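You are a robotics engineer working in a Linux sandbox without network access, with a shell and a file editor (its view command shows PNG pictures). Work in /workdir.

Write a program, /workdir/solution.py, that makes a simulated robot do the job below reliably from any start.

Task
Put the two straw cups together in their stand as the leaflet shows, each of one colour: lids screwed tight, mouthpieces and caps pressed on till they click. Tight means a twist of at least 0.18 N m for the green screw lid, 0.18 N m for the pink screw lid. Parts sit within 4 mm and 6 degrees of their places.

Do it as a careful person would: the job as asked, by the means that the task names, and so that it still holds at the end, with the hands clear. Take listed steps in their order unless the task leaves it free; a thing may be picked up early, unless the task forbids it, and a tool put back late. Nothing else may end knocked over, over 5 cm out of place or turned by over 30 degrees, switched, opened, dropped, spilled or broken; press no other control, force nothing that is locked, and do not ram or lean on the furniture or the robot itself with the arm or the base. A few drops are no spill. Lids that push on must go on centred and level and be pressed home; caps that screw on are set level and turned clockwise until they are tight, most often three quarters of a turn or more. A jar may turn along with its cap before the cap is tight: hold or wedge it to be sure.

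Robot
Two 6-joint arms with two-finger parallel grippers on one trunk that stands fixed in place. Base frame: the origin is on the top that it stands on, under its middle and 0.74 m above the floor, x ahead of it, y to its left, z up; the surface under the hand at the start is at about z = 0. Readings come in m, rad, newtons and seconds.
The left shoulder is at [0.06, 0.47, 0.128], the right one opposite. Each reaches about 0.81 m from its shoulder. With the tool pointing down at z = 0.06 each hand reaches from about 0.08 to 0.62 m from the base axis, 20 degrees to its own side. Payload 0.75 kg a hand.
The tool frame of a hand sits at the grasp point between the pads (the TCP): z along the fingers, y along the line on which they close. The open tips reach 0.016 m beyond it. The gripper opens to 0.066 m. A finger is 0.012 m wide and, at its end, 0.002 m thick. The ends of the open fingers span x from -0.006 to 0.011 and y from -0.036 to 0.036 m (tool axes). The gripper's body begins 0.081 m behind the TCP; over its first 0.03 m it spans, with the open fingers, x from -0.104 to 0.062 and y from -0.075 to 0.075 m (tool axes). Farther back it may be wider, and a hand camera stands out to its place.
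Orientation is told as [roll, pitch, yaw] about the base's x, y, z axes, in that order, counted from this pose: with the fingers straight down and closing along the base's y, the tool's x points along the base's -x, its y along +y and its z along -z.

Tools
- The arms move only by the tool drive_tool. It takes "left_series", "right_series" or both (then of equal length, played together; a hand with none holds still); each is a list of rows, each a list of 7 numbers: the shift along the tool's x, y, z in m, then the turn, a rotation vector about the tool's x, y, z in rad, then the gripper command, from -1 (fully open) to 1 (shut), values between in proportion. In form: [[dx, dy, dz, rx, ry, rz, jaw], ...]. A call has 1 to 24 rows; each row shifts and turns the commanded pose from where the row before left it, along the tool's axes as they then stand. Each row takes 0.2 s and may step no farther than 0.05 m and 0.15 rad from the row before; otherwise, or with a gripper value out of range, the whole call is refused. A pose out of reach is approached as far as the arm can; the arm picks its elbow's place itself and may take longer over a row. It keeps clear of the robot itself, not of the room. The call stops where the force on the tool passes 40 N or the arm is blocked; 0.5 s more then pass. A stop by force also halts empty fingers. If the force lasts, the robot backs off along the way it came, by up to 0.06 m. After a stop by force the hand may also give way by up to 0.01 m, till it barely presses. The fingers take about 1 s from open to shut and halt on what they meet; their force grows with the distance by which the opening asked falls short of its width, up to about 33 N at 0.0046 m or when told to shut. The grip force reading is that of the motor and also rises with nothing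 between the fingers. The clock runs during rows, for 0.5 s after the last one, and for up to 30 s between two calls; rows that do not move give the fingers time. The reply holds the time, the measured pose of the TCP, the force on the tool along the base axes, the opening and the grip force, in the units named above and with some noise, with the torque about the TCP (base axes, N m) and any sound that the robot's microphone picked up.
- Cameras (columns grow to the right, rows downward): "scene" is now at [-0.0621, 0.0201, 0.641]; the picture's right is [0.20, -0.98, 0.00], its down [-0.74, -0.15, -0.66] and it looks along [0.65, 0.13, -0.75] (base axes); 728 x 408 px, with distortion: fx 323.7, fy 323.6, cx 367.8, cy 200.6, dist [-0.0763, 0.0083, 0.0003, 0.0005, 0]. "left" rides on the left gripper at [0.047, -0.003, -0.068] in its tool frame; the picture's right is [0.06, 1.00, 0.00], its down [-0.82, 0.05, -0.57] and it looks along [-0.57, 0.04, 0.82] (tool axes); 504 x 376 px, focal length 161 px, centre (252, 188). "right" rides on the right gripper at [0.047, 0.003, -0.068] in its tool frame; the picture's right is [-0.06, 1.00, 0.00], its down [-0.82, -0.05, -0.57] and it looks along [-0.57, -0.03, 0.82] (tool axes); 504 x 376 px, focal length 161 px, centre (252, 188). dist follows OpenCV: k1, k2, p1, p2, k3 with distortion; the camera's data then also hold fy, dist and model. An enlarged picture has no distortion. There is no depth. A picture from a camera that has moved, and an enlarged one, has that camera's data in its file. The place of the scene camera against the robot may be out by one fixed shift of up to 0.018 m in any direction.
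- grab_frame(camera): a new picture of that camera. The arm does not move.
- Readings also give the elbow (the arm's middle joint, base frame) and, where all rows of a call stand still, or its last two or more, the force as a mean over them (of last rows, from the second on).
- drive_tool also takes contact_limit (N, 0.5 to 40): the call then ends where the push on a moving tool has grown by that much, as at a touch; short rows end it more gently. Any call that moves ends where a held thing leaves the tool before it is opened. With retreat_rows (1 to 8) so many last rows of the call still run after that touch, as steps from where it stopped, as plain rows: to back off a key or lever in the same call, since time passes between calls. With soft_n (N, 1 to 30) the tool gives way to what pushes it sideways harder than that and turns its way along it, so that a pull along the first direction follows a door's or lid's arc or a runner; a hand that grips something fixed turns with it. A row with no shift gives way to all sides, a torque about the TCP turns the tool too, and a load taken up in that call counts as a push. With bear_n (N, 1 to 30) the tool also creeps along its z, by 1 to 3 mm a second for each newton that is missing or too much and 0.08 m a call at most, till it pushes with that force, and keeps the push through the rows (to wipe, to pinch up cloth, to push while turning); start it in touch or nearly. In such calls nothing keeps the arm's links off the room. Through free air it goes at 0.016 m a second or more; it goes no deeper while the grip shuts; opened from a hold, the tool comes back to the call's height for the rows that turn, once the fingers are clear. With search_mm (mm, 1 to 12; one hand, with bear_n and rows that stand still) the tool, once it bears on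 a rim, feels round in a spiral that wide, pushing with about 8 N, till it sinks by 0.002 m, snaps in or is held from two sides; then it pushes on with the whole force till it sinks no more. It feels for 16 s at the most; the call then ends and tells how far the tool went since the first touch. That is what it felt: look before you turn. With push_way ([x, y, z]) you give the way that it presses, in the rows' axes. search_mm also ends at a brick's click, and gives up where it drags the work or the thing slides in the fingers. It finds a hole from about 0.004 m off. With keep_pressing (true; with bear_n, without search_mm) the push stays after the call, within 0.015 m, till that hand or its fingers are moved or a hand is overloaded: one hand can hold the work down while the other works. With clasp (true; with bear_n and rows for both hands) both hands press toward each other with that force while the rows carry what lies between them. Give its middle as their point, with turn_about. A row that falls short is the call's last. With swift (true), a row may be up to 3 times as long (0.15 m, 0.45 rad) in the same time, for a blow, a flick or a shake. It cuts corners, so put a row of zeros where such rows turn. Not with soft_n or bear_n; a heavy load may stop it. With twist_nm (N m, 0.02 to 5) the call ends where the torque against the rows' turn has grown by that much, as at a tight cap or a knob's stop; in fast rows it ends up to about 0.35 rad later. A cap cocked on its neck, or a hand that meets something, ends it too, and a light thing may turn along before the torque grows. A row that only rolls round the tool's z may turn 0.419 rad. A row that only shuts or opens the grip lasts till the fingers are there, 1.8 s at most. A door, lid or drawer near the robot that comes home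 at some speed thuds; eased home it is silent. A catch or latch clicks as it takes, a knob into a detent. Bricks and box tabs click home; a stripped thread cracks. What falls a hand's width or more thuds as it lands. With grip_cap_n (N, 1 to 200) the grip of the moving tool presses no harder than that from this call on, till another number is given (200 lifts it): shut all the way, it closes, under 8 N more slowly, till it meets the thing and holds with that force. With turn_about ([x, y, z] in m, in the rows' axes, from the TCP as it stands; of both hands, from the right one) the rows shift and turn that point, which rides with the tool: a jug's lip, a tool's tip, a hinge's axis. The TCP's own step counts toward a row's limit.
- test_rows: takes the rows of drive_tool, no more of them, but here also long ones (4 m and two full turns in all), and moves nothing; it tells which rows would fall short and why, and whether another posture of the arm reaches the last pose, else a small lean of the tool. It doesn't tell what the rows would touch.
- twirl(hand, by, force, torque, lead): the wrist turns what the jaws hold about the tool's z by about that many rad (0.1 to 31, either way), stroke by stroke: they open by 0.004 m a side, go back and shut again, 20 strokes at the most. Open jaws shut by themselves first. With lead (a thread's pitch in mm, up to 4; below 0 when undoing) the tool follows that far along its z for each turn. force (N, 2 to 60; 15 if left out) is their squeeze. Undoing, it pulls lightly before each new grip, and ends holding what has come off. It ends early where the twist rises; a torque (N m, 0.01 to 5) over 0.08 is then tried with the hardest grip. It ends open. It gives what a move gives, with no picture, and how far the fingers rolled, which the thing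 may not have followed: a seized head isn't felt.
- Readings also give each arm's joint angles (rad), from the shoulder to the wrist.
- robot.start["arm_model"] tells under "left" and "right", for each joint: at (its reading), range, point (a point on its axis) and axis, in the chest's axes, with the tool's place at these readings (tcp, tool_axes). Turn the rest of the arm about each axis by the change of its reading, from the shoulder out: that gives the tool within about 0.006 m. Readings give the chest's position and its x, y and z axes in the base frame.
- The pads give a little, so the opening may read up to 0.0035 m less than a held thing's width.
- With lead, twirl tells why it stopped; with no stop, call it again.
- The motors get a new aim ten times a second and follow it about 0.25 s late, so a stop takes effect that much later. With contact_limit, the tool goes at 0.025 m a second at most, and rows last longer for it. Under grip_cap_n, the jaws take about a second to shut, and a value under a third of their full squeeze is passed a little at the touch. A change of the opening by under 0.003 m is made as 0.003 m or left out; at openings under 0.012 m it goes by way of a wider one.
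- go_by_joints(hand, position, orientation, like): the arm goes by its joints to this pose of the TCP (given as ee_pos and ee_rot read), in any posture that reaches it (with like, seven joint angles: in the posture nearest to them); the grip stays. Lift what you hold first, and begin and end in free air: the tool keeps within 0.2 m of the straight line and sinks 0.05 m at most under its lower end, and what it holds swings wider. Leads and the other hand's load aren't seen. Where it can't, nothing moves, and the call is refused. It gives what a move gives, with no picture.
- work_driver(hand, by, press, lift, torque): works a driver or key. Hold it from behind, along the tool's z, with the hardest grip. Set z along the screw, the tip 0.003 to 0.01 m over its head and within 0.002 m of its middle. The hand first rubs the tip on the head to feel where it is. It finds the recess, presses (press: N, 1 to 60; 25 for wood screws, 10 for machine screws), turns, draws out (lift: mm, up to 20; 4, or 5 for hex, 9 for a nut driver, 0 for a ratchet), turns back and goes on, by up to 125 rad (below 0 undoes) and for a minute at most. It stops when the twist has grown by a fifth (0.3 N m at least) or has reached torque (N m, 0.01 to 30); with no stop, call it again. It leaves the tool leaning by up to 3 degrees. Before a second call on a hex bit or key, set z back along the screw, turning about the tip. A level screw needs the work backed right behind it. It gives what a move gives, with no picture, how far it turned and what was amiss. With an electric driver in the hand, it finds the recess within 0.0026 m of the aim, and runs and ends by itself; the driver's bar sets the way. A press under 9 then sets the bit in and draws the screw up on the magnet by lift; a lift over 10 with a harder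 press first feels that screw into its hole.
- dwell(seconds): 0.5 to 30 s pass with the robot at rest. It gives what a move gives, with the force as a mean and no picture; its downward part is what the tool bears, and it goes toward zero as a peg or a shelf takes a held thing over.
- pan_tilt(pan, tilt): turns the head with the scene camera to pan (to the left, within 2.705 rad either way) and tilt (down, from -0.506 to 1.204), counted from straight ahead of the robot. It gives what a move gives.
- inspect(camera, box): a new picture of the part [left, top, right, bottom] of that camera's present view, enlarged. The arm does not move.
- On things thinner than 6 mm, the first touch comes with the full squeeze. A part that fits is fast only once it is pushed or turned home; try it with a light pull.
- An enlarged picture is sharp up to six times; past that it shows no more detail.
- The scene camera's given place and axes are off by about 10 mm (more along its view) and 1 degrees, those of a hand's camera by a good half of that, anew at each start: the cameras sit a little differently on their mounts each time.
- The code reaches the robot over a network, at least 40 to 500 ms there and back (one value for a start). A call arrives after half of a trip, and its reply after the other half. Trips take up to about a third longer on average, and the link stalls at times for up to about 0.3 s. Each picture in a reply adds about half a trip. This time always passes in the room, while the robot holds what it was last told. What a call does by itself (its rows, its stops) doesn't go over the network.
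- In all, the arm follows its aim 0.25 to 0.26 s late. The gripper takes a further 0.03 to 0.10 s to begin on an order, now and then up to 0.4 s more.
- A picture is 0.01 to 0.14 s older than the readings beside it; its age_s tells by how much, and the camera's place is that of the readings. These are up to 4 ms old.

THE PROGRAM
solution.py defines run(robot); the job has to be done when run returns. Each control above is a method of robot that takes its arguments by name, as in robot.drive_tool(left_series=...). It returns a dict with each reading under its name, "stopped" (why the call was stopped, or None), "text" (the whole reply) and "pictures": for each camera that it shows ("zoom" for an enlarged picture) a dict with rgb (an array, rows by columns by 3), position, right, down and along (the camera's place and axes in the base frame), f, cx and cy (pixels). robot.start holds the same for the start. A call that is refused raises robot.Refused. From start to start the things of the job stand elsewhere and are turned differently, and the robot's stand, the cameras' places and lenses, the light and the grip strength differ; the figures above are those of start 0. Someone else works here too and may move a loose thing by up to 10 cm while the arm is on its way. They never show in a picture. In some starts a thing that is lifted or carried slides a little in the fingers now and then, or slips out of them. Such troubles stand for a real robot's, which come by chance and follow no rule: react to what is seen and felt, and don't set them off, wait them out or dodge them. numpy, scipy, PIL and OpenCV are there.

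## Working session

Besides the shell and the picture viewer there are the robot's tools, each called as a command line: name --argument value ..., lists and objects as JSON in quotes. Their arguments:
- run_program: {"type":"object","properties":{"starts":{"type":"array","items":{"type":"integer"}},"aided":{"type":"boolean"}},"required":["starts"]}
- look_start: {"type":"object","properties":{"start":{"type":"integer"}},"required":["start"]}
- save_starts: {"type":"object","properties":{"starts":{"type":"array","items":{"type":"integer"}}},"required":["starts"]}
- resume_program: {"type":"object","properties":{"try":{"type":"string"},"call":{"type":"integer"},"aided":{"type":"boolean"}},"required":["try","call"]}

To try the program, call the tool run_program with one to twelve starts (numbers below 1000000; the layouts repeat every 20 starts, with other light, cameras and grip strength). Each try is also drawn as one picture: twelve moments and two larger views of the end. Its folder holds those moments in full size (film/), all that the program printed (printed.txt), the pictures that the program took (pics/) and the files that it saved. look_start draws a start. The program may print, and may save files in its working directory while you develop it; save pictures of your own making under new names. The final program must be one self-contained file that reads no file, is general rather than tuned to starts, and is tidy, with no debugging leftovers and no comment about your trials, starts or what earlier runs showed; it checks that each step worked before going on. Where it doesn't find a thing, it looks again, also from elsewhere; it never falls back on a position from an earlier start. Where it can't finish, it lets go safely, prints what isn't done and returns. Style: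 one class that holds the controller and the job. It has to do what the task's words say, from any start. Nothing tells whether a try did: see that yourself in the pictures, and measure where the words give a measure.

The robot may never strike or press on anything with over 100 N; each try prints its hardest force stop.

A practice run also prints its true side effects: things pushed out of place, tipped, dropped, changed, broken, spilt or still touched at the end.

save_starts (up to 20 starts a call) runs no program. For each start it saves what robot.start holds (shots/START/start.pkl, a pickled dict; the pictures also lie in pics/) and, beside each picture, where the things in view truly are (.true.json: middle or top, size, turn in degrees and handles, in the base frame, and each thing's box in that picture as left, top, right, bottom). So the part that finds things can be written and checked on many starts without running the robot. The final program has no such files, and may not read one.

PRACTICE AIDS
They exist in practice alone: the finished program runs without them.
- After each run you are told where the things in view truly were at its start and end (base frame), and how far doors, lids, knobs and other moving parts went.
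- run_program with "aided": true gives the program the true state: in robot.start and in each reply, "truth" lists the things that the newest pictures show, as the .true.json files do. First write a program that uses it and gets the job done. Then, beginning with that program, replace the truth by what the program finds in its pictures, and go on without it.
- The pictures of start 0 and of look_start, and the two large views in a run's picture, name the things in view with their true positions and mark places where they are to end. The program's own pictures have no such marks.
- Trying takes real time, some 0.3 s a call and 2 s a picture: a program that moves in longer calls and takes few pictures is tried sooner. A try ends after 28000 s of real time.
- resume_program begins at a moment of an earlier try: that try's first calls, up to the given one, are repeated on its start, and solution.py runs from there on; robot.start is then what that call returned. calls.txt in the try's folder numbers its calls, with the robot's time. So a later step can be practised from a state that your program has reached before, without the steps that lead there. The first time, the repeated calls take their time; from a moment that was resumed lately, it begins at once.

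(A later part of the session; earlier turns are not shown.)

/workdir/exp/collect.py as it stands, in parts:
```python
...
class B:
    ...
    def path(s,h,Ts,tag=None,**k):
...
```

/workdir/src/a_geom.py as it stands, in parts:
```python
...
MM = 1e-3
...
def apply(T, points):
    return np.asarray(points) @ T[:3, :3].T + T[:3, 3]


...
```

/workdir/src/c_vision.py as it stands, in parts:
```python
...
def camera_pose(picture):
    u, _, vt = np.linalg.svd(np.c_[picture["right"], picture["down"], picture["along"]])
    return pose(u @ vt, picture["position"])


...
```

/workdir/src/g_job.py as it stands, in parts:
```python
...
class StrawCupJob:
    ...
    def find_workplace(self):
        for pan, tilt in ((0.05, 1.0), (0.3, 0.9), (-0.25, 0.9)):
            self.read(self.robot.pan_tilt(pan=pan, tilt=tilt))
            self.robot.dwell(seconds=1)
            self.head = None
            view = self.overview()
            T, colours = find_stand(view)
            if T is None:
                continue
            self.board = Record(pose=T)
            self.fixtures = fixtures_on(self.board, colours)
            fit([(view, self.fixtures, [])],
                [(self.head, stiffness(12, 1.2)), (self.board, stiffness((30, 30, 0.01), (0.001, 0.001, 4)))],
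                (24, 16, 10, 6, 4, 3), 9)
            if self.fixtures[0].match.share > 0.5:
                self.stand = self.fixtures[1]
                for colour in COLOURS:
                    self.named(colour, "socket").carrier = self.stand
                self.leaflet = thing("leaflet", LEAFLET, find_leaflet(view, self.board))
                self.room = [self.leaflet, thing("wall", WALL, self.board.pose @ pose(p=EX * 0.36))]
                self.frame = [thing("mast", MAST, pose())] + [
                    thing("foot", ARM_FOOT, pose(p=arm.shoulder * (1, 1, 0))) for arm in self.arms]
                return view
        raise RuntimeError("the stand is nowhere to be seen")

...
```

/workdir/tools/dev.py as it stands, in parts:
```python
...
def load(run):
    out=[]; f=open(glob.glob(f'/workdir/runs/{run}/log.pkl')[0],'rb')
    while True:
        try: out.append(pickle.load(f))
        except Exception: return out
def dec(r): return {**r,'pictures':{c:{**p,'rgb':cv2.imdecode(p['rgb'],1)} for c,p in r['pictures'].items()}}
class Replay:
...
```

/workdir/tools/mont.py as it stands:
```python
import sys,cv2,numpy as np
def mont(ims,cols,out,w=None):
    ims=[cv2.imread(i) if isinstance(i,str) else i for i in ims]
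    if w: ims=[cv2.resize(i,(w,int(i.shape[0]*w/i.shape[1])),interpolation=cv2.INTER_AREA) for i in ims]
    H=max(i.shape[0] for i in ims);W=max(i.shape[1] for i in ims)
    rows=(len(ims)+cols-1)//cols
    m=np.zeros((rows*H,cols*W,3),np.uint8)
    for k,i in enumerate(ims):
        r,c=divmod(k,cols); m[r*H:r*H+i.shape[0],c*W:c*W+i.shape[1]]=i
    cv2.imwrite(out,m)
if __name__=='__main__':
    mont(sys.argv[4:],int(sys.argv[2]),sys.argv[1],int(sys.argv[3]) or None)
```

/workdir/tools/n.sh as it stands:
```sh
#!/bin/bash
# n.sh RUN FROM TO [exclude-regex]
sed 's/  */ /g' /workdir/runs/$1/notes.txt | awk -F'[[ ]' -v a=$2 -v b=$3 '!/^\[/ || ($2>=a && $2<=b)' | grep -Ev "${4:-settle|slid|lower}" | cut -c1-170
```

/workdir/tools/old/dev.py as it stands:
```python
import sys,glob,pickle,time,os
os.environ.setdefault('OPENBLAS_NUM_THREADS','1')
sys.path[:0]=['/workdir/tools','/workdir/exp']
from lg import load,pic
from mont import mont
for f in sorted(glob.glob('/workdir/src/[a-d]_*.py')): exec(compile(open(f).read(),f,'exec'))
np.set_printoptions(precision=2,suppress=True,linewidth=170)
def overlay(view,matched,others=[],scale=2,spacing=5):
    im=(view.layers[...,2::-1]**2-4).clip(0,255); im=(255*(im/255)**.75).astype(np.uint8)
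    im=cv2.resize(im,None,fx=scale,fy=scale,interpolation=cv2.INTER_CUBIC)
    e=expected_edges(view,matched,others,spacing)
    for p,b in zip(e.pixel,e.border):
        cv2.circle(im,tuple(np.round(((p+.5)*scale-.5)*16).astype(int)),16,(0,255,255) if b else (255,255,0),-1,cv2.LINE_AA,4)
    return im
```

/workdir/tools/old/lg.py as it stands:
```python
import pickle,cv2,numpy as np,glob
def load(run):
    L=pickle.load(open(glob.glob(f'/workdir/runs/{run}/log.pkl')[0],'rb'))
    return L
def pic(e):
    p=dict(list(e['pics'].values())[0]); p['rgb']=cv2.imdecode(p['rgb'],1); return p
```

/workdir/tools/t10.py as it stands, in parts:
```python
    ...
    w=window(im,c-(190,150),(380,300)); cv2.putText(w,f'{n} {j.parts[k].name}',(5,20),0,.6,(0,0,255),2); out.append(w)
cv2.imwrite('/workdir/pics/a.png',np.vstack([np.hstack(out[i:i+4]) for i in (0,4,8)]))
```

run_program --starts '[10,11,12,13,14,15,16,17,18,19]' --aided true

```text
start 10: the program ran to its end; ended at 1378 s after 1056 calls; force stops 2, the hardest at 45 N; side effects: none; picture: runs/027_start10/film.png
truly, at the start (base frame, m): green cup middle [0.235, -0.005, 0.055], turned 27.0 degrees; green handle ring middle [0.497, 0.288, 0.024], turned -35.0 degrees; green valve straw middle [0.373, 0.125, 0.027], turned 15.0 degrees; pink cup middle [0.232, -0.246, 0.055], turned 167.0 degrees; pink handle ring middle [0.438, -0.335, 0.039], turned -90.0 degrees; pink valve straw middle [0.203, -0.137, 0.057], turned -26.0 degrees; green screw lid middle [0.105, 0.09, 0.014], turned -69.0 degrees; green mouthpiece middle [0.261, -0.081, 0.017], turned -155.0 degrees; green dust cap middle [0.27, 0.146, 0.031], turned -40.0 degrees; pink screw lid middle [0.275, -0.34, 0.023],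 turned -90.0 degrees; pink mouthpiece middle [0.207, -0.355, 0.008], turned 154.0 degrees; pink dust cap middle [0.523, -0.353, 0.022], turned 156.0 degrees; white cup stand middle [0.36, -0.05, 0.024], turned -90.0 degrees; straw cup board middle [0.36, -0.05, 0.044], turned -90.0 degrees; straw cup leaflet middle [0.627, -0.072, 0.133], turned -92.0 degrees
truly, at the end (base frame, m): green cup middle [0.35, 0.018, 0.065], turned -121.0 degrees; green handle ring middle [0.348, 0.018, 0.074], turned 90.0 degrees; pink cup middle [0.353, -0.117, 0.065], turned 159.0 degrees; pink handle ring middle [0.353, -0.118, 0.074], turned -89.0 degrees; green screw lid middle [0.35, 0.018, 0.111], turned -4.0 degrees; green dust cap middle [0.35, 0.018, 0.145], turned 74.0 degrees; pink screw lid middle [0.353, -0.117, 0.111], turned 100.0 degrees; pink dust cap middle [0.353, -0.117, 0.145], turned -75.0 degrees; yellow t-shirt middle [0.335, 0.568, 0.032], its own corners (two of the hem, then the upper outer ends) [[0.34, 0.489, 0.001], [0.332, 0.561, 0.001], [0.434, 0.617, 0.001], [0.259, 0.513, 0.001]], the middle of its top edge [0.358, 0.652, 0.005], 21% lying open

start 11: the program ran to its end; ended at 1200 s after 916 calls; force stops 0; side effects: none; picture: runs/027_start11/film.png
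truly, at the start (base frame, m): green cup middle [0.26, 0.138, 0.055], turned -4.0 degrees; green handle ring middle [0.532, 0.299, 0.024], turned -80.0 degrees; green valve straw middle [0.198, 0.012, 0.057], turned -4.0 degrees; pink cup middle [0.103, -0.044, 0.046], turned 116.0 degrees; pink handle ring middle [0.438, -0.285, 0.039], turned -90.0 degrees; pink valve straw middle [0.452, -0.053, 0.027], turned 43.0 degrees; green screw lid middle [0.381, 0.336, 0.023], turned -78.0 degrees; green mouthpiece middle [0.181, 0.189, 0.008], turned -66.0 degrees; green dust cap middle [0.456, 0.118, 0.031], turned 37.0 degrees; pink screw lid middle [0.275, -0.29, 0.023], turned -90.0 degrees; pink mouthpiece middle [0.19, 0.258, 0.008], turned 0.0 degrees; pink dust cap middle [0.191, -0.257, 0.022], turned -30.0 degrees; white cup stand middle [0.36, 0.0, 0.024], turned -90.0 degrees; straw cup board middle [0.36, 0.0, 0.044], turned -90.0 degrees; straw cup leaflet middle [0.641, -0.006, 0.133], turned -89.0 degrees; yellow t-shirt middle [0.335, 0.618, 0.032], its own corners (two of the hem, then the upper outer ends) [[0.34, 0.539, 0.001], [0.332, 0.611, 0.001], [0.434, 0.667, 0.001], [0.259, 0.563, 0.001]], the middle of its top edge [0.358, 0.702, 0.005], 21% lying open
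truly, at the end (base frame, m): green cup middle [0.36, 0.07, 0.065], turned 2.0 degrees; green handle ring middle [0.36, 0.07, 0.074], turned -93.0 degrees; pink cup middle [0.359, -0.067, 0.065], turned -54.0 degrees; pink handle ring middle [0.359, -0.067, 0.074], turned -90.0 degrees; green screw lid middle [0.36, 0.07, 0.111], turned 68.0 degrees; green dust cap middle [0.36, 0.07, 0.145], turned 2.0 degrees; pink screw lid middle [0.359, -0.067, 0.111], turned 98.0 degrees; pink dust cap middle [0.359, -0.067, 0.145], turned -98.0 degrees; yellow t-shirt middle [0.335, 0.618, 0.032], its own corners (two of the hem, then the upper outer ends) [[0.34, 0.539, 0.001], [0.332, 0.611, 0.001], [0.434, 0.667, 0.001], [0.259, 0.563, 0.001]], the middle of its top edge [0.358, 0.702, 0.005], 21% lying open

start 12: the program ran to its end; ended at 785 s after 598 calls; force stops 0; side effects: none; picture: runs/027_start12/film.png
truly, at the start (base frame, m): green cup middle [0.351, 0.23, 0.055], turned 63.0 degrees; green handle ring middle [0.495, 0.425, 0.016], turned -6.0 degrees; green valve straw middle [0.196, 0.304, 0.057], turned 53.0 degrees; pink cup middle [0.464, 0.094, 0.055], turned 93.0 degrees; pink handle ring middle [0.438, -0.235, 0.039], turned -90.0 degrees; pink valve straw middle [0.37, -0.116, 0.027], turned 29.0 degrees; green screw lid middle [0.306, 0.329, 0.023], turned -45.0 degrees; green mouthpiece middle [0.188, 0.119, 0.008], turned 10.0 degrees; green dust cap middle [0.263, 0.062, 0.031], turned 13.0 degrees; pink screw lid middle [0.275, -0.24, 0.023], turned -90.0 degrees; pink mouthpiece middle [0.185, 0.193, 0.008], turned -28.0 degrees; pink dust cap middle [0.523, -0.244, 0.022], turned -12.0 degrees; white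 cup stand middle [0.36, 0.05, 0.024], turned -90.0 degrees; straw cup board middle [0.36, 0.05, 0.044], turned -90.0 degrees; straw cup leaflet middle [0.641, 0.063, 0.133], turned -91.0 degrees
truly, at the end (base frame, m): 
Not done: the pink screw lid.
Not done: the green mouthpiece.
Not done: the pink mouthpiece.
Not done: the green dust cap.
Not done: the pink dust cap.

start 13: the program ran to its end; ended at 1372 s after 1038 calls; force stops 1, the hardest at 41 N; side effects: none; picture: runs/027_start13/film.png
truly, at the start (base frame, m): green cup middle [0.078, 0.113, 0.046], turned 124.0 degrees; green handle ring middle [0.349, 0.317, 0.022], turned -125.0 degrees; green valve straw middle [0.164, 0.013, 0.057], turned -90.0 degrees; pink cup middle [0.283, -0.446, 0.046], turned -78.0 degrees; pink handle ring middle [0.388, -0.335, 0.039], turned -90.0 degrees; pink valve straw middle [0.44, -0.085, 0.027], turned -93.0 degrees; green screw lid middle [0.316, 0.189, 0.023], turned 103.0 degrees; green dust cap middle [0.143, -0.106, 0.022], turned 180.0 degrees; pink screw lid middle [0.225, -0.34, 0.023], turned -90.0 degrees; pink mouthpiece middle [0.201, 0.172, 0.017], turned 74.0 degrees; pink dust cap middle [0.309, -0.335, 0.031], turned 3.0 degrees; white cup stand middle [0.31, -0.05, 0.024], turned -90.0 degrees; straw cup board middle [0.31, -0.05, 0.044], turned -90.0 degrees; straw cup leaflet middle [0.588, -0.066, 0.133], turned -89.0 degrees
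truly, at the end (base frame, m): green cup middle [0.308, 0.02, 0.065], turned -33.0 degrees; green handle ring middle [0.307, 0.019, 0.074], turned 93.0 degrees; pink cup middle [0.308, -0.118, 0.065], turned -24.0 degrees; pink handle ring middle [0.309, -0.118, 0.074], turned -90.0 degrees; pink valve straw middle [0.309, -0.119, 0.088], turned -178.0 degrees; green screw lid middle [0.308, 0.02, 0.111], turned 176.0 degrees; green dust cap middle [0.308, 0.02, 0.145], turned -90.0 degrees; pink screw lid middle [0.308, -0.118, 0.111], turned 97.0 degrees; pink mouthpiece middle [0.309, -0.119, 0.146], turned 37.0 degrees; pink dust cap middle [0.312, -0.335, 0.031], turned 0.0 degrees; yellow t-shirt middle [0.286, 0.568, 0.032], its own corners (two of the hem, then the upper outer ends) [[0.29, 0.489, 0.001], [0.282, 0.561, 0.001], [0.384, 0.617, 0.001], [0.209, 0.513, 0.001]], the middle of its top edge [0.309, 0.652, 0.005], 21% lying open
Not done: the pink mouthpiece.
Not done: the pink dust cap.

start 14: the program ran to its end; ended at 1325 s after 872 calls; force stops 0; side effects: none; picture: runs/027_start14/film.png
truly, at the start (base frame, m): green cup middle [0.482, 0.229, 0.055], turned -19.0 degrees; green handle ring middle [0.443, 0.38, 0.019], turned -57.0 degrees; green valve straw middle [0.221, 0.007, 0.021], turned 89.0 degrees; pink cup middle [0.329, -0.202, 0.055], turned 66.0 degrees; pink handle ring middle [0.438, -0.285, 0.039], turned -90.0 degrees; pink valve straw middle [0.219, -0.045, 0.024], turned 84.0 degrees; green screw lid middle [0.124, 0.271, 0.014], turned 159.0 degrees; green mouthpiece middle [0.257, 0.125, 0.017], turned 5.0 degrees; green dust cap middle [0.179, 0.157, 0.022], turned -8.0 degrees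; pink screw lid middle [0.275, -0.29, 0.023], turned -90.0 degrees; pink mouthpiece middle [0.282, -0.042, 0.017], turned -163.0 degrees; pink dust cap middle [0.19, -0.327, 0.022], turned -102.0 degrees; white cup stand middle [0.36, 0.0, 0.024], turned -90.0 degrees; straw cup board middle [0.36, 0.0, 0.044], turned -90.0 degrees; straw cup leaflet middle [0.635, 0.0, 0.133], turned -90.0 degrees
truly, at the end (base frame, m): green cup middle [0.359, 0.069, 0.065], turned -44.0 degrees; green handle ring middle [0.359, 0.07, 0.074], turned -91.0 degrees; pink cup middle [0.36, -0.066, 0.065], turned 75.0 degrees; pink handle ring middle [0.36, -0.066, 0.074], turned -99.0 degrees; pink valve straw middle [0.36, -0.066, 0.088], turned -149.0 degrees; green screw lid middle [0.359, 0.069, 0.111], turned 9.0 degrees; green dust cap middle [0.359, 0.069, 0.145], turned 42.0 degrees; pink screw lid middle [0.36, -0.066, 0.111], turned 85.0 degrees; pink mouthpiece middle [0.359, -0.067, 0.151], turned -122.0 degrees; pink dust cap middle [0.19, -0.327, 0.022], turned -102.0 degrees; yellow t-shirt middle [0.336, 0.618, 0.032], its own corners (two of the hem, then the upper outer ends) [[0.34, 0.539, 0.001], [0.332, 0.611, 0.001], [0.434, 0.667, 0.001], [0.259, 0.563, 0.001]], the middle of its top edge [0.359, 0.702, 0.005], 21% lying open
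Not done: the pink mouthpiece.
Not done: the pink dust cap.

start 15: the program ran to its end; ended at 852 s after 703 calls; force stops 0; side effects: none; picture: runs/027_start15/film.png
truly, at the start (base frame, m): green cup middle [0.203, 0.204, 0.055], turned 87.0 degrees; green handle ring middle [0.318, 0.435, 0.019], turned 128.0 degrees; green valve straw middle [0.447, 0.136, 0.024], turned -126.0 degrees; pink cup middle [0.21, -0.086, 0.055], turned 83.0 degrees; pink handle ring middle [0.388, -0.235, 0.039], turned -90.0 degrees; pink valve straw middle [0.445, 0.046, 0.024], turned -57.0 degrees; green screw lid middle [0.125, 0.182, 0.014], turned -179.0 degrees; green mouthpiece middle [0.329, -0.143, 0.017], turned 14.0 degrees; green dust cap middle [0.474, 0.306, 0.022], turned -70.0 degrees; pink screw lid middle [0.225, -0.24, 0.023], turned -90.0 degrees; pink mouthpiece middle [0.33, -0.302, 0.017], turned 167.0 degrees; pink dust cap middle [0.139, -0.188, 0.022], turned -83.0 degrees; white cup stand middle [0.31, 0.05, 0.024], turned -90.0 degrees; straw cup board middle [0.31, 0.05, 0.044], turned -90.0 degrees; straw cup leaflet middle [0.585, 0.05, 0.133], turned -90.0 degrees
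truly, at the end (base frame, m): green cup middle [0.309, 0.119, 0.065], turned 94.0 degrees; green handle ring middle [0.309, 0.119, 0.074], turned 89.0 degrees; green valve straw middle [0.309, 0.118, 0.088], turned 7.0 degrees; pink cup middle [0.309, -0.019, 0.065], turned 74.0 degrees; pink handle ring middle [0.309, -0.019, 0.074], turned -90.0 degrees; pink valve straw middle [0.309, -0.019, 0.088], turned -122.0 degrees; green screw lid middle [0.309, 0.119, 0.111], turned 47.0 degrees; green mouthpiece middle [0.329, -0.143, 0.017], turned 14.0 degrees; green dust cap middle [0.474, 0.306, 0.022], turned -70.0 degrees; pink screw lid middle [0.309, -0.019, 0.111], turned 0.0 degrees; pink mouthpiece middle [0.309, -0.019, 0.146], turned -64.0 degrees; pink dust cap middle [0.309, -0.019, 0.145], turned -27.0 degrees; yellow t-shirt middle [0.285, 0.668, 0.032], its own corners (two of the hem, then the upper outer ends) [[0.29, 0.589, 0.001], [0.282, 0.661, 0.001], [0.384, 0.717, 0.001], [0.209, 0.613, 0.001]], the middle of its top edge [0.308, 0.752, 0.005], 21% lying open
Not done: the green mouthpiece.
Not done: the green dust cap.

start 16: the program ran to its end; ended at 1169 s after 877 calls; force stops 0; side effects: none; picture: runs/027_start16/film.png
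truly, at the start (base frame, m): green cup middle [0.25, 0.222, 0.055], turned -49.0 degrees; green handle ring middle [0.326, 0.423, 0.028], turned -70.0 degrees; green valve straw middle [0.463, 0.196, 0.018], turned -32.0 degrees; pink cup middle [0.536, -0.215, 0.046], turned 14.0 degrees; pink handle ring middle [0.388, -0.235, 0.039], turned -90.0 degrees; pink valve straw middle [0.192, -0.329, 0.057], turned -161.0 degrees; green screw lid middle [0.116, 0.288, 0.014], turned -105.0 degrees; green mouthpiece middle [0.451, 0.126, 0.012], turned -46.0 degrees; green dust cap middle [0.468, 0.384, 0.025], turned 30.0 degrees; pink screw lid middle [0.225, -0.24, 0.023], turned -90.0 degrees; pink mouthpiece middle [0.161, 0.046, 0.011], turned 146.0 degrees; pink dust cap middle [0.233, 0.069, 0.031], turned 6.0 degrees; white cup stand middle [0.31, 0.05, 0.024], turned -90.0 degrees; straw cup board middle [0.31, 0.05, 0.044], turned -90.0 degrees; straw cup leaflet middle [0.585, 0.05, 0.133], turned -90.0 degrees
truly, at the end (base frame, m): green cup middle [0.309, 0.119, 0.065], turned -50.0 degrees; green handle ring middle [0.309, 0.119, 0.074], turned -88.0 degrees; pink cup middle [0.31, -0.018, 0.065], turned 67.0 degrees; pink handle ring middle [0.31, -0.018, 0.074], turned -91.0 degrees; green screw lid middle [0.309, 0.119, 0.111], turned 94.0 degrees; green dust cap middle [0.309, 0.119, 0.145], turned 36.0 degrees; pink screw lid middle [0.31, -0.018, 0.111], turned 68.0 degrees; pink dust cap middle [0.31, -0.018, 0.145], turned -102.0 degrees; yellow t-shirt middle [0.286, 0.668, 0.032], its own corners (two of the hem, then the upper outer ends) [[0.29, 0.589, 0.001], [0.282, 0.661, 0.001], [0.384, 0.717, 0.001], [0.209, 0.613, 0.001]],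 the middle of its top edge [0.309, 0.752, 0.005], 21% lying open

start 17: the program ran to its end; ended at 124 s after 48 calls; force stops 0; side effects: none; picture: runs/027_start17/film.png
truly, at the start (base frame, m): green cup middle [0.298, 0.218, 0.055], turned -116.0 degrees; green handle ring middle [0.367, 0.437, 0.019], turned 36.0 degrees; green valve straw middle [0.459, 0.165, 0.018], turned -16.0 degrees; pink cup middle [0.193, -0.089, 0.055], turned -110.0 degrees; pink handle ring middle [0.388, -0.235, 0.039], turned -90.0 degrees; pink valve straw middle [0.41, 0.018, 0.027], turned -48.0 degrees; green screw lid middle [0.075, 0.234, 0.014], turned -8.0 degrees; green mouthpiece middle [0.301, -0.135, 0.017], turned -11.0 degrees; green dust cap middle [0.131, 0.32, 0.022], turned 170.0 degrees; pink screw lid middle [0.225, -0.24, 0.023], turned -90.0 degrees; pink mouthpiece middle [0.263, 0.29, 0.017], turned -65.0 degrees; pink dust cap middle [0.146, -0.286, 0.022], turned -9.0 degrees; white cup stand middle [0.31, 0.05, 0.024], turned -90.0 degrees; straw cup board middle [0.31, 0.05, 0.044], turned -90.0 degrees; straw cup leaflet middle [0.594, 0.031, 0.133], turned -90.0 degrees
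truly, at the end (base frame, m): green cup middle [0.298, 0.218, 0.055], turned -116.0 degrees; green handle ring middle [0.367, 0.437, 0.019], turned 36.0 degrees; green valve straw middle [0.459, 0.165, 0.018], turned -16.0 degrees; pink cup middle [0.193, -0.089, 0.055], turned -110.0 degrees; pink handle ring middle [0.388, -0.235, 0.039], turned -90.0 degrees; pink valve straw middle [0.41, 0.018, 0.027], turned -48.0 degrees; green screw lid middle [0.075, 0.234, 0.014], turned -8.0 degrees; green mouthpiece middle [0.301, -0.135, 0.017], turned -11.0 degrees; green dust cap middle [0.131, 0.32, 0.022], turned 170.0 degrees; pink screw lid middle [0.225, -0.24, 0.023], turned -90.0 degrees; pink mouthpiece middle [0.263, 0.29, 0.017], turned -65.0 degrees; pink dust cap middle [0.146, -0.286, 0.022], turned -9.0 degrees; yellow t-shirt middle [0.285, 0.668, 0.032], its own corners (two of the hem, then the upper outer ends) [[0.29, 0.589, 0.001], [0.282, 0.661, 0.001], [0.384, 0.717, 0.001], [0.209, 0.613, 0.001]], the middle of its top edge [0.308, 0.752, 0.005], 21% lying open; white cup stand middle [0.31, 0.05, 0.024], turned -90.0 degrees; straw cup board middle [0.31, 0.05, 0.044], turned -90.0 degrees
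): the arm was blocked (upper arm on something outside); the commanded pose is now the measured one

start 18: the program ran to its end; ended at 1165 s after 888 calls; force stops 1, the hardest at 40 N; side effects: none; picture: runs/027_start18/film.png
truly, at the start (base frame, m): green cup middle [0.278, 0.218, 0.055], turned -102.0 degrees; green handle ring middle [0.509, 0.381, 0.024], turned -72.0 degrees; green valve straw middle [0.51, 0.231, 0.021], turned -90.0 degrees; pink cup middle [0.092, -0.042, 0.046], turned -89.0 degrees; pink handle ring middle [0.438, -0.235, 0.039], turned -90.0 degrees; pink valve straw middle [0.382, -0.128, 0.027], turned 123.0 degrees; green screw lid middle [0.233, 0.325, 0.023], turned 154.0 degrees; green mouthpiece middle [0.182, -0.084, 0.008], turned 99.0 degrees; green dust cap middle [0.24, 0.131, 0.031], turned -76.0 degrees; pink screw lid middle [0.275, -0.24, 0.023], turned -90.0 degrees; pink mouthpiece middle [0.205, -0.044, 0.008], turned -69.0 degrees; pink dust cap middle [0.175, -0.246, 0.022], turned 141.0 degrees; white cup stand middle [0.36, 0.05, 0.024], turned -90.0 degrees; straw cup board middle [0.36, 0.05, 0.044], turned -90.0 degrees; straw cup leaflet middle [0.639, 0.068, 0.133], turned -91.0 degrees; yellow t-shirt middle [0.336, 0.668, 0.032], its own corners (two of the hem, then the upper outer ends) [[0.34, 0.589, 0.001], [0.332, 0.661, 0.001], [0.434, 0.717, 0.001], [0.259, 0.613, 0.001]], the middle of its top edge [0.359, 0.752, 0.005], 21% lying open
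truly, at the end (base frame, m): green cup middle [0.359, 0.119, 0.065], turned -113.0 degrees; green handle ring middle [0.36, 0.119, 0.074], turned 90.0 degrees; green valve straw middle [0.36, 0.118, 0.088], turned -156.0 degrees; pink cup middle [0.358, -0.019, 0.065], turned 53.0 degrees; pink handle ring middle [0.358, -0.019, 0.074], turned -90.0 degrees; green screw lid middle [0.359, 0.119, 0.111], turned -42.0 degrees; green mouthpiece middle [0.36, 0.118, 0.146], turned -158.0 degrees; green dust cap middle [0.239, 0.131, 0.031], turned -75.0 degrees; pink screw lid middle [0.358, -0.019, 0.111], turned 85.0 degrees; pink dust cap middle [0.358, -0.019, 0.145], turned -78.0 degrees; yellow t-shirt middle [0.336, 0.668, 0.032], its own corners (two of the hem, then the upper outer ends) [[0.34, 0.589, 0.001], [0.332, 0.661, 0.001], [0.434, 0.717, 0.001], [0.259, 0.613, 0.001]], the middle of its top edge [0.359, 0.752, 0.005], 21% lying open
Not done: the green mouthpiece.
Not done: the green dust cap.

start 19: the program ran to its end; ended at 873 s after 647 calls; force stops 1, the hardest at 41 N; side effects: none; picture: runs/027_start19/film.png
truly, at the start (base frame, m): green cup middle [0.088, 0.261, 0.029], turned 94.0 degrees; green handle ring middle [0.388, 0.335, 0.039], turned -90.0 degrees; green valve straw middle [0.409, 0.099, 0.027], turned 130.0 degrees; pink cup middle [0.314, -0.123, 0.055], turned -110.0 degrees; pink handle ring middle [0.388, -0.235, 0.039], turned -90.0 degrees; pink valve straw middle [0.168, -0.017, 0.057], turned -159.0 degrees; green screw lid middle [0.253, 0.217, 0.023], turned 18.0 degrees; green mouthpiece middle [0.182, 0.171, 0.017], turned -135.0 degrees; green dust cap middle [0.287,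 0.342, 0.031], turned 174.0 degrees; pink screw lid middle [0.225, -0.24, 0.023], turned -90.0 degrees; pink mouthpiece middle [0.438, -0.05, 0.017], turned -113.0 degrees; pink dust cap middle [0.43, 0.017, 0.031], turned 138.0 degrees; white cup stand middle [0.31, 0.05, 0.024], turned -90.0 degrees; straw cup board middle [0.31, 0.05, 0.044], turned -90.0 degrees; straw cup leaflet middle [0.585, 0.05, 0.133], turned -90.0 degrees
truly, at the end (base frame, m): green cup middle [0.31, 0.116, 0.065], turned 168.0 degrees; green handle ring middle [0.371, 0.327, 0.029], turned -68.0 degrees; green valve straw middle [0.409, 0.099, 0.027], turned 130.0 degrees; pink cup middle [0.309, -0.019, 0.065], turned 75.0 degrees; pink handle ring middle [0.31, -0.019, 0.074], turned 90.0 degrees; pink valve straw middle [0.309, -0.019, 0.088], turned 1.0 degrees; green screw lid middle [0.253, 0.217, 0.023], turned 18.0 degrees; green mouthpiece middle [0.182, 0.171, 0.017], turned -135.0 degrees; green dust cap middle [0.287, 0.342, 0.031], turned 174.0 degrees; pink screw lid middle [0.309, -0.019, 0.111], turned -175.0 degrees; pink mouthpiece middle [0.309, -0.019, 0.147], turned -107.0 degrees; pink dust cap middle [0.309, -0.019, 0.145], turned 35.0 degrees; yellow t-shirt middle [0.286, 0.668, 0.032], its own corners (two of the hem, then the upper outer ends) [[0.29, 0.589, 0.001], [0.282, 0.661, 0.001], [0.384, 0.717, 0.001], [0.209, 0.613, 0.001]], the middle of its top edge [0.309, 0.752, 0.005], 21% lying open
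Not done: the green handle ring.
Not done: the green valve straw.
Not done: the green screw lid.
Not done: the green mouthpiece.
Not done: the green dust cap.
```

```bash
cd /workdir; python3 tools/end.py '027*' | cut -c1-130
```

```text
027_start10 t 1376.8 yaw [-1.0, 0.0] OK
     [262 o55] TROUBLE the fingers missed the green valve straw
     [367 o84] TROUBLE the green valve straw doesn't go on
     [581 o139] TROUBLE stopped in row 2 (left hand): the force on the tool passed its limit at 40 N (the readings 
     [843 o194] TROUBLE stopped in row 2 (right hand): the force on the tool passed its limit at 45 N (the readings
027_start11 t 1199.2 yaw [-3.0, 0.0] OK
     [112 o17] HEARD thud
     [112 o17] TROUBLE stopped in row 13 (right hand): the held thing left the tool; the commanded pose is now the 
     [113 o18] TROUBLE the pink cup isn't in the fingers as it should be
     [114 o19] TROUBLE the pink cup isn't in the fingers as it should be
     [114 o19] put down pink cup [ 86.17 -50.27 95.22]
     [163 o30] TROUBLE the pink cup isn't where it should be
     [367 o85] TROUBLE the pink valve straw has turned in the fingers
     [770 o179] TROUBLE the green dust cap has moved
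     [777 o182] TROUBLE the green dust cap has moved
027_start12 t 781.7 yaw [0.0, 26.0] BAD g.mouth[-144    7 -138]t90 g.cap[ -96  -56 -114]t90 p.lid[-190  146  -97]t180 p.mouth[-175
     [343 o82] TROUBLE the green screw lid has moved
     [467 o106] TROUBLE stopped in row 18 (right hand): the held thing left the tool; the commanded pose is now the
     [477 o109] TROUBLE no hand can get at the pink screw lid
     [481 o110] TROUBLE no hand can get at the pink screw lid
     [485 o111] TROUBLE no hand can get at the pink screw lid
     [489 o112] TROUBLE no hand can get at the pink screw lid
     [493 o113] TROUBLE no hand can get at the pink screw lid
     [497 o114] TROUBLE no hand can get at the pink screw lid
     [503 o117] TROUBLE the green mouthpiece has moved
     [517 o120] put down green mouthpiece [174.5 -7.83 22.8 ]
     [538 o123] put down green mouthpiece [225.96 133.99 21.31]
     [550 o124] plan pink mouthpiece left 4.19 0.30 0.73 0.22 tilt 43.59 40.00 (STOPOVER [0.16 0. 0. ] 0.00) 17.00 
     [558 o126] put down pink mouthpiece [168.2 1.3 21.51]
     [569 o127] plan green dust cap left 4.58 0.40 0.46 0.71 tilt 22.01 70.00 (STOPOVER [ 0.21 -0.1 0. ] 0.00) 44.4
     [577 o129] put down green dust cap [198.67 -94.37 40.84]
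     [592 o130] TROUBLE no hand can get at the green mouthpiece
     [596 o131] TROUBLE no hand can get at the green mouthpiece
027_start13 t 1371.1 yaw [3.0, 0.0] BAD p.cap[   3 -218 -114]t90
     [337 o82] TROUBLE the green screw lid has moved
     [434 o101] TROUBLE stopped in row 2 (left hand): the force on the tool passed its limit at 41 N (the readings 
     [605 o135] plan green mouthpiece left 6.02 1.20 1.61 inf tilt 20.00 90.00 (STOPOVER [0.13 0.1 0.01] 90.00) 38.
     [613 o137] put down green mouthpiece [127.28 79.65 19.81]
     [781 o173] TROUBLE stopped in row 4 (right hand): the held thing left the tool; the commanded pose is now the 
     [815 o186] TROUBLE the pink mouthpiece is nowhere to be seen
     [845 o199] TROUBLE the pink mouthpiece is nowhere to be seen
     [875 o212] TROUBLE the pink mouthpiece is nowhere to be seen
     [905 o225] TROUBLE the pink mouthpiece is nowhere to be seen
     [935 o238] TROUBLE the pink mouthpiece is nowhere to be seen
     [965 o251] TROUBLE the pink mouthpiece is nowhere to be seen
027_start14 t 1324.1 yaw [-1.0, -9.0] BAD p.mouth[-1  0  5]t4 p.cap[-170 -260 -123]t90
     [55 o4] TROUBLE the green cup has moved
     [739 o173] TROUBLE stopped in row 2 (right hand): the held thing left the tool; the commanded pose is now the 
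     [756 o176] put down pink mouthpiece [364.24 -82.07 153.2 ]
     [774 o179] TROUBLE the pink mouthpiece has moved
     [782 o182] TROUBLE the pink mouthpiece has moved
     [789 o185] TROUBLE the pink mouthpiece has moved
     [796 o188] TROUBLE the pink mouthpiece has moved
027_start15 t 851.7 yaw [-1.0, 0.0] BAD g.mouth[  20 -261 -129]t90 g.cap[ 165  188 -123]t90
     [167 o30] TROUBLE the green handle ring isn't in the fingers as it should be
     [543 o125] TROUBLE the green mouthpiece has moved
     [548 o126] TROUBLE no hand can get at the green mouthpiece
     [552 o127] TROUBLE no hand can get at the green mouthpiece
     [556 o128] TROUBLE no hand can get at the green mouthpiece
     [560 o129] TROUBLE no hand can get at the green mouthpiece
     [564 o130] TROUBLE no hand can get at the green mouthpiece
     [568 o131] TROUBLE no hand can get at the green mouthpiece
027_start16 t 1168.3 yaw [2.0, -1.0] OK
027_start17 t 123.7 yaw [-54.0, 0.0] BAD g.cup[-12 100 -10]t0 g.ring[ 57 319 -55]t59 g.straw[149  47 -70]t75 g.lid[-235  116  -97]
     [48 o1] CRASH Traceback (most recent call last):
027_start18 t 1164.0 yaw [0.0, 0.0] BAD g.cap[-121   13 -114]t90 p.straw[-3 -1  0]t0 p.mouth[-3 -1  1]t0
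     [58 o4] TROUBLE the green cup has moved
     [119 o19] TROUBLE stopped in row 7 (right hand): the held thing left the tool; the commanded pose is now the m
     [132 o21] TROUBLE the fingers missed the pink cup
     [344 o74] plan pink valve straw left 6.51 1.60 2.83 inf tilt 36.92 100.00 (STOPOVER [0.1 0.18 0. ] 75.00) 7.00
     [353 o76] put down pink valve straw [104.64 137.78 26.39]
     [599 o129] TROUBLE stopped in row 2 (right hand): the force on the tool passed its limit at 40 N (the readings
     [715 o153] TROUBLE stopped in row 4 (left hand): the held thing left the tool; the commanded pose is now the m
     [725 o156] TROUBLE the green mouthpiece has moved
     [730 o157] TROUBLE no hand can get at the green mouthpiece
     [734 o158] TROUBLE no hand can get at the green mouthpiece
     [738 o159] TROUBLE no hand can get at the green mouthpiece
     [742 o160] TROUBLE no hand can get at the green mouthpiece
     [746 o161] TROUBLE no hand can get at the green mouthpiece
     [816 o180] TROUBLE the pink mouthpiece hasn't clicked
027_start19 t 873.2 yaw [22.0, 0.0] BAD g.ring[ 62 210 -45]t61 g.straw[100 -18 -61]t75 g.lid[-56 100 -88]t0 g.mouth[-127   54 -129
     [67 o6] TROUBLE the green cup isn't where it should be
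     [68 o7] TROUBLE the green cup isn't in the fingers as it should be
     [69 o8] TROUBLE the green cup isn't in the fingers as it should be
     [69 o8] put down green cup [ 50.86 254.38 31.66]
     [196 o36] TROUBLE stopped in row 9 (left hand): the held thing left the tool; the commanded pose is now the me
     [212 o39] TROUBLE the green handle ring isn't in the fingers as it should be
     [213 o40] TROUBLE the green handle ring isn't in the fingers as it should be
     [214 o41] TROUBLE the green handle ring isn't in the fingers as it should be
     [214 o41] put down green handle ring [343.65 358.62 52.35]
     [238 o46] TROUBLE the green handle ring isn't where it should be
     [239 o47] TROUBLE the green handle ring isn't in the fingers as it should be
     [240 o48] TROUBLE the green handle ring isn't in the fingers as it should be
     [240 o48] put down green handle ring [343.04 357.38 51.85]
     [430 o93] TROUBLE stopped in row 2 (right hand): the force on the tool passed its limit at 41 N (the readings 
     [537 o117] TROUBLE stopped in row 2 (right hand): the held thing left the tool; the commanded pose is now the 
```

```bash
cd /workdir; cat > tools/stops.py <<'E'
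from dev import *
for d in sorted(glob.glob('/workdir/runs/'+sys.argv[1])):
    run=os.path.basename(d)
    for i,(n,k,r) in enumerate(load(run)):
        if r.get('stopped'):
            s='left' if 'left_series' in k else 'right'
            print(run[4:],i,r['time'],len(k[s+'_series']),r['stopped'][11:int(sys.argv[2])],'|',(np.array(r[s+'_ee_pos'])/MM).round(),'gap',r[s+'_finger_gap'],r[s+'_grasp_force'],r[s+'_contact_force'],r.get('heard') or '')
E
python3 tools/stops.py '027*' 62; python3 tools/stops.py '027_start10' 600 | head -1; tools/n.sh 027_start17 30 50 | tail -22 | cut -c1-120 | grep -v '^ *[~^]'; cd tools; python3 - <<'E'
from dev import *
L=load('027_start17')
for i in range(42,49):
    n,k,r=L[i]
    if n=='drive_tool': print(i,r['time'],list(k),len(list(k.values())[0]),r['right_joint angles'],r['right_elbow'],r['right_ee_pos'])
print(r['text'][:300])
E
```

```text
start10 581 768.9 2 row 2 (left hand): the force on the tool passed its | [347.  20. 135.] gap 0.0359 25.9 [-4.7, 6.6, -2.8] 
start10 843 1106.3 2 row 2 (right hand): the force on the tool passed it | [ 208. -350.   22.] gap 0.0297 0.0 [-2.9, -0.1, 8.0] 
start11 112 198.7 17 row 13 (right hand): the held thing left the tool;  | [354. -81. 235.] gap 0.0273 0.0 [-2.0, -2.6, 0.8] thud
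start12 467 599.7 19 row 18 (right hand): the held thing left the tool;  | [359. -19. 197.] gap 0.0 0.0 [1.0, 0.9, 0.5] 
start13 434 581.0 2 row 2 (left hand): the force on the tool passed its | [310.  19. 133.] gap 0.0358 24.4 [-4.2, 6.5, -0.8] 
start13 781 1013.1 4 row 4 (right hand): the held thing left the tool; t | [ 310. -113.  165.] gap 0.0106 3.2 [-0.3, -0.3, 2.5] 
start14 739 1105.2 2 row 2 (right hand): the held thing left the tool; t | [361. -64. 173.] gap 0.0125 0.1 [0.9, -0.4, 1.0] 
start17 48 123.7 13 row 13 (right hand): the arm was blocked (upper arm | [ 144. -224.  237.] gap 0.0659 0.0 [-0.4, 0.7, -3.8] 
start18 119 208.2 7 row 7 (right hand): the held thing left the tool; t | [ 85. -35. 141.] gap 0.014 0.1 [0.6, -1.2, -1.3] 
start18 599 816.2 2 row 2 (right hand): the force on the tool passed it | [354. -11. 134.] gap 0.0358 25.9 [-1.7, -2.8, 1.1] 
start18 715 970.4 4 row 4 (left hand): the held thing left the tool; th | [361. 107. 165.] gap 0.0106 2.4 [-2.8, 3.6, -1.0] 
start19 196 303.8 9 row 9 (left hand): the held thing left the tool; th | [384. 284. 132.] gap 0.0 0.1 [0.1, -0.3, 0.0] 
start19 430 606.3 2 row 2 (right hand): the force on the tool passed it | [311. -23. 134.] gap 0.0363 25.3 [-0.2, -1.0, 2.0] 
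start19 537 736.5 2 row 2 (right hand): the held thing left the tool; t | [311. -19. 174.] gap 0.0104 0.1 [-3.8, -7.5, -2.6] 
start10 581 768.9 2 row 2 (left hand): the force on the tool passed its limit at 40 N (the readings are from after the stop); the commanded pose is now the measured one | [347.  20. 135.] gap 0.0359 25.9 [-4.7, 6.6, -2.8] 
 (_experiment if "_experiment" in globals() else StrawCupJob.run)(job)
 File "solution.py", line 1761, in run
 self.prepare()
 File "solution.py", line 1712, in prepare
 self.learn_arm(arm)
 File "solution.py", line 1406, in learn_arm
 self.travel(arm, q)
 File "solution.py", line 1253, in travel
 self.drive(arm, path)
 File "solution.py", line 1196, in drive
 self.play(arm, links(np.array(orders))[2])
 File "solution.py", line 1179, in play
 raise RuntimeError(self.reply["stopped"])
RuntimeError: stopped in row 13 (right hand): the arm was blocked (upper arm on something outside); the commanded pose i

[48 o1] cpu 11.31 sim 123.70
43 110.8 ['right_series'] 20 [0.618, 0.087, 0.0, 1.808, 1.028, 0.972, -0.127] [0.1299, -0.4209, 0.422] [0.3447, -0.0948, 0.2091]
44 115.4 ['right_series'] 19 [0.848, 0.309, 0.0, 1.536, 1.159, 0.948, 1.936] [0.158, -0.3588, 0.396] [0.2994, 0.0269, 0.2205]
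46 119.8 ['right_series'] 15 [1.377, 0.524, 0.0, 0.946, -0.037, 1.648, 2.417] [0.0992, -0.2718, 0.358] [0.1645, 0.0241, 0.1893]
48 123.7 ['right_series'] 13 [1.056, -0.934, 0.0, 2.536, 0.435, 0.604, 2.147] [-0.0411, -0.6489, 0.354] [0.144, -0.2244, 0.2369]
time: 123.7
left_ee_pos: [0.2821, 0.5674, 0.2853]
left_ee_rot: [0.004, 0.009, -0.01]
left_contact_force: [-0.3, 0.9, -0.5]
left_torque: [-0.01, -0.01, -0.03]
left_finger_gap: 0.0659
left_grasp_force: 0.1
left_joint angles: [-0.407, -0.363, 0.0, 1.749, -0.007, 1.765, -0.421]
left_elbow: [0.0131, 0.45
```

View /workdir/runs/027_start17/film.png

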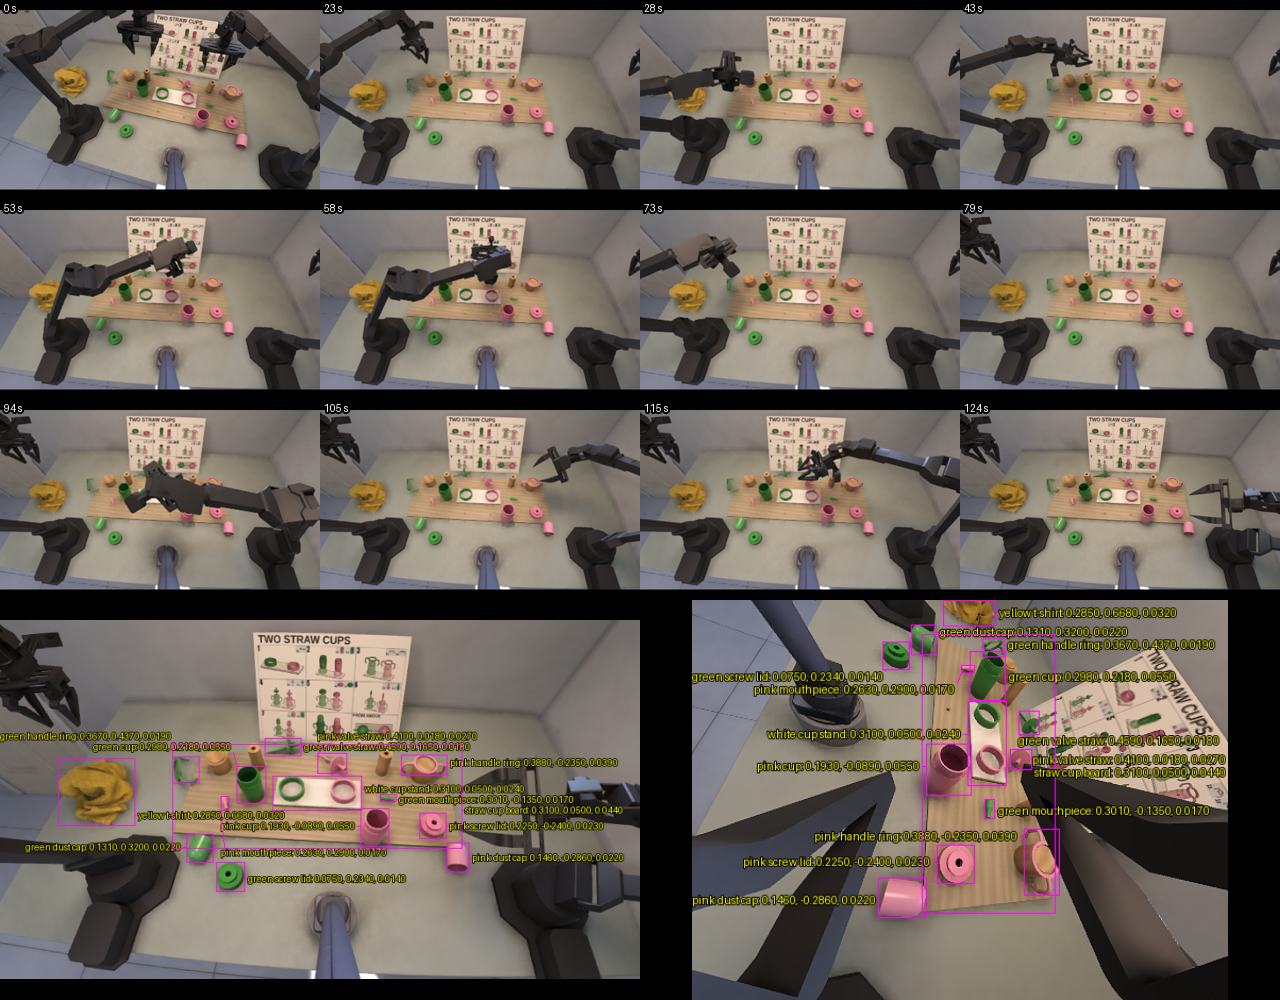

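```bash
cd /workdir/tools; cat > t12.py <<'E'
from dev import *
out=[]
for n in range(20):
    t=json.load(open(glob.glob(f'/workdir/shots/{n}/pics/*scene*.true.json')[0]))['things']; b=[x for x in t if 'board' in x['name']][0]['centre']; print(n,b[:2],end=' ')
for run in sys.argv[1:]:
    L=load(run); p=dec(next(r for n,k,r in L if n=='pan_tilt'))['pictures'].get('scene')
    if p is None: p=dec(L[0][2])['pictures']['scene']; print('start')
    b=[x for x in L[0][2]['truth'] if 'board' in x['name']][0]['centre']
    X,Y=np.mgrid[.9:-.3:-.004,1.2:-1.2:-.004]
    P=apply(inverse(camera_pose(p)),np.dstack([X,Y,0*X]).reshape(-1,3)); ok=P[:,2]>.05; f=P[:,:2]/P[:,2:].clip(.05); r2=(f**2).sum(1)[:,None]
    px=(f*(1+p['dist'][0]*r2+p['dist'][1]*r2**2)*p['f']+(p['cx'],p['cy'])); px[~ok]=-9
    im=cv2.remap(p['rgb'],px.reshape(*X.shape,2).astype(np.float32),None,1)[...,::-1].copy()
    for y in np.arange(-1.1,1.2,.1): c=int((1.2-y)/.004+.5); cv2.line(im,(c,150),(c,156),(0,0,255)); cv2.putText(im,'%d'%round(abs(y)*10),(c-4,168),0,.35,(0,0,255))
    cv2.putText(im,f'{run} {b[:2]}',(200,290),0,.5,(0,255,255)); out.append(im)
cv2.imwrite('/workdir/pics/a.png',np.vstack([np.hstack(out[i:i+2]) for i in range(0,len(out),2)]))
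E
python3 t12.py 027_start17 027_start10 027_start11 007_start0 007_start3 007_start6
```

```text
Traceback (most recent call last):
  File "/workdir/tools/t12.py", line 4, in <module>
    t=json.load(open(glob.glob(f'/workdir/shots/{n}/pics/*scene*.true.json')[0]))['things']; b=[x for x in t if 'board' in x['name']][0]['centre']; print(n,b[:2],end=' ')
                                                                                               ~~~~~~~~~~~~~~~~~~~~~~~~~~~~~~~~~~~~~~^^^
IndexError: list index out of range
```

View /workdir/pics/a.png

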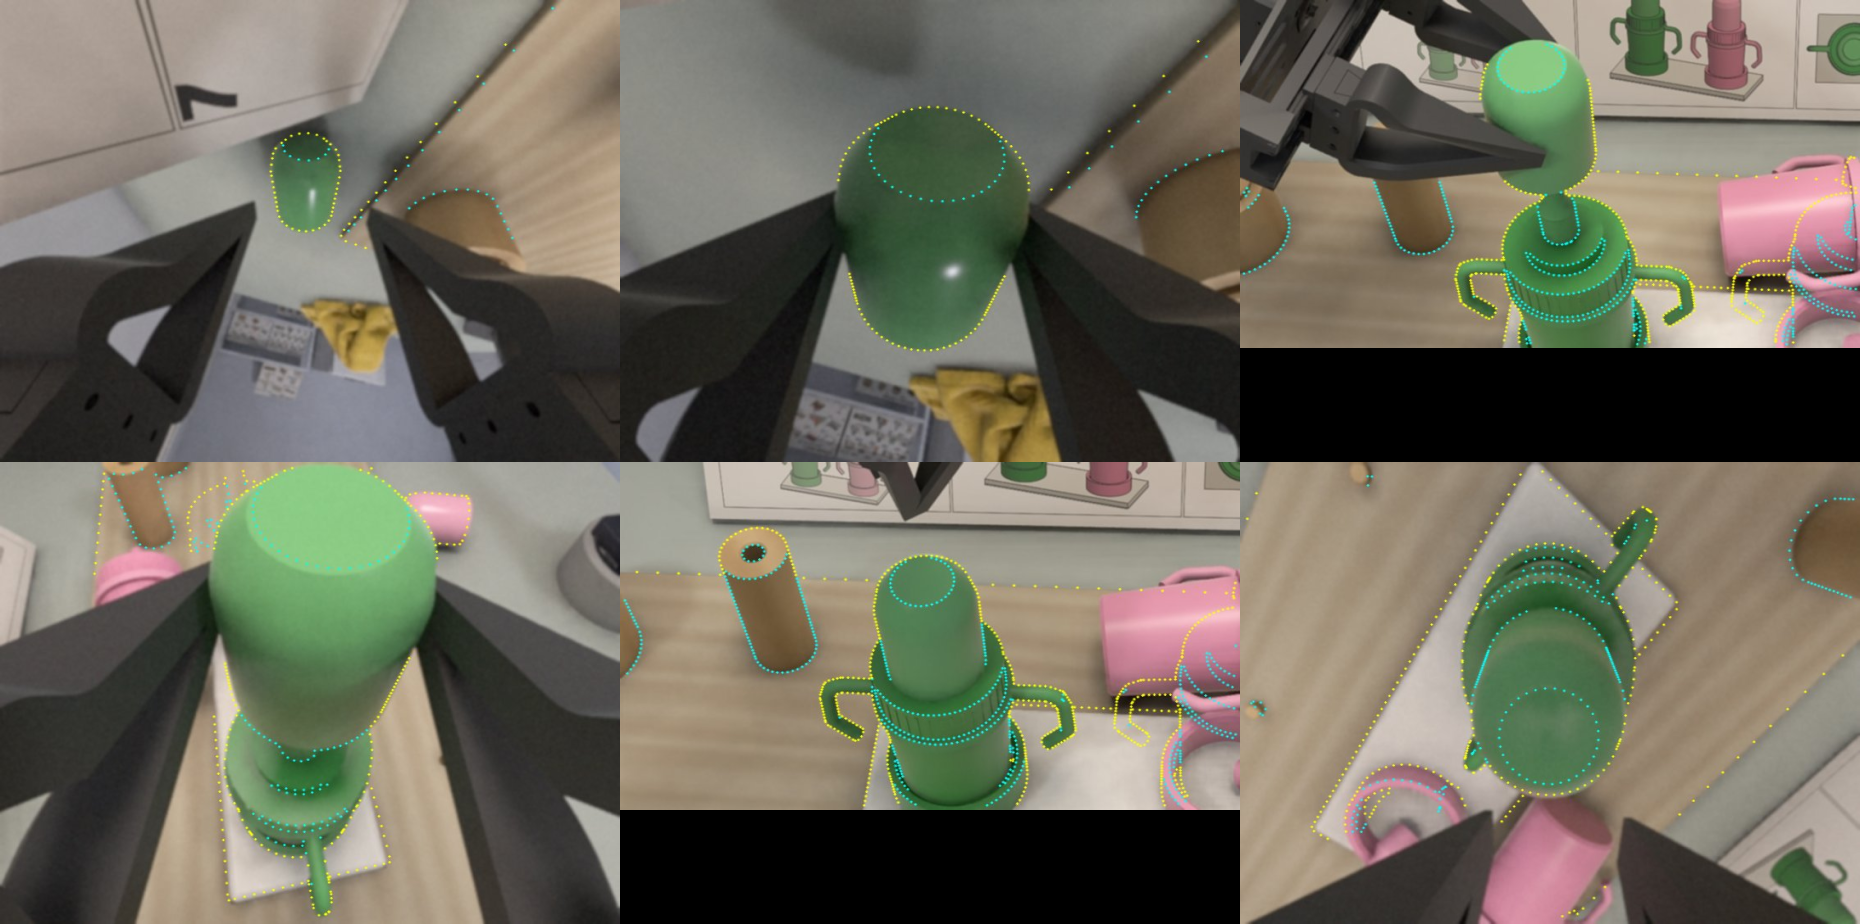

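```bash
cd /workdir/tools; sed -i "s/if 'board' in x\['name'\]/if 'stand' in x['name']/g" t12.py; python3 t12.py 027_start17 027_start10 027_start11 007_start0 007_start3 007_start6
```

```text
Traceback (most recent call last):
  File "/workdir/tools/t12.py", line 4, in <module>
    t=json.load(open(glob.glob(f'/workdir/shots/{n}/pics/*scene*.true.json')[0]))['things']; b=[x for x in t if 'stand' in x['name']][0]['centre']; print(n,b[:2],end=' ')
                                                                                               ~~~~~~~~~~~~~~~~~~~~~~~~~~~~~~~~~~~~~~^^^
IndexError: list index out of range
```

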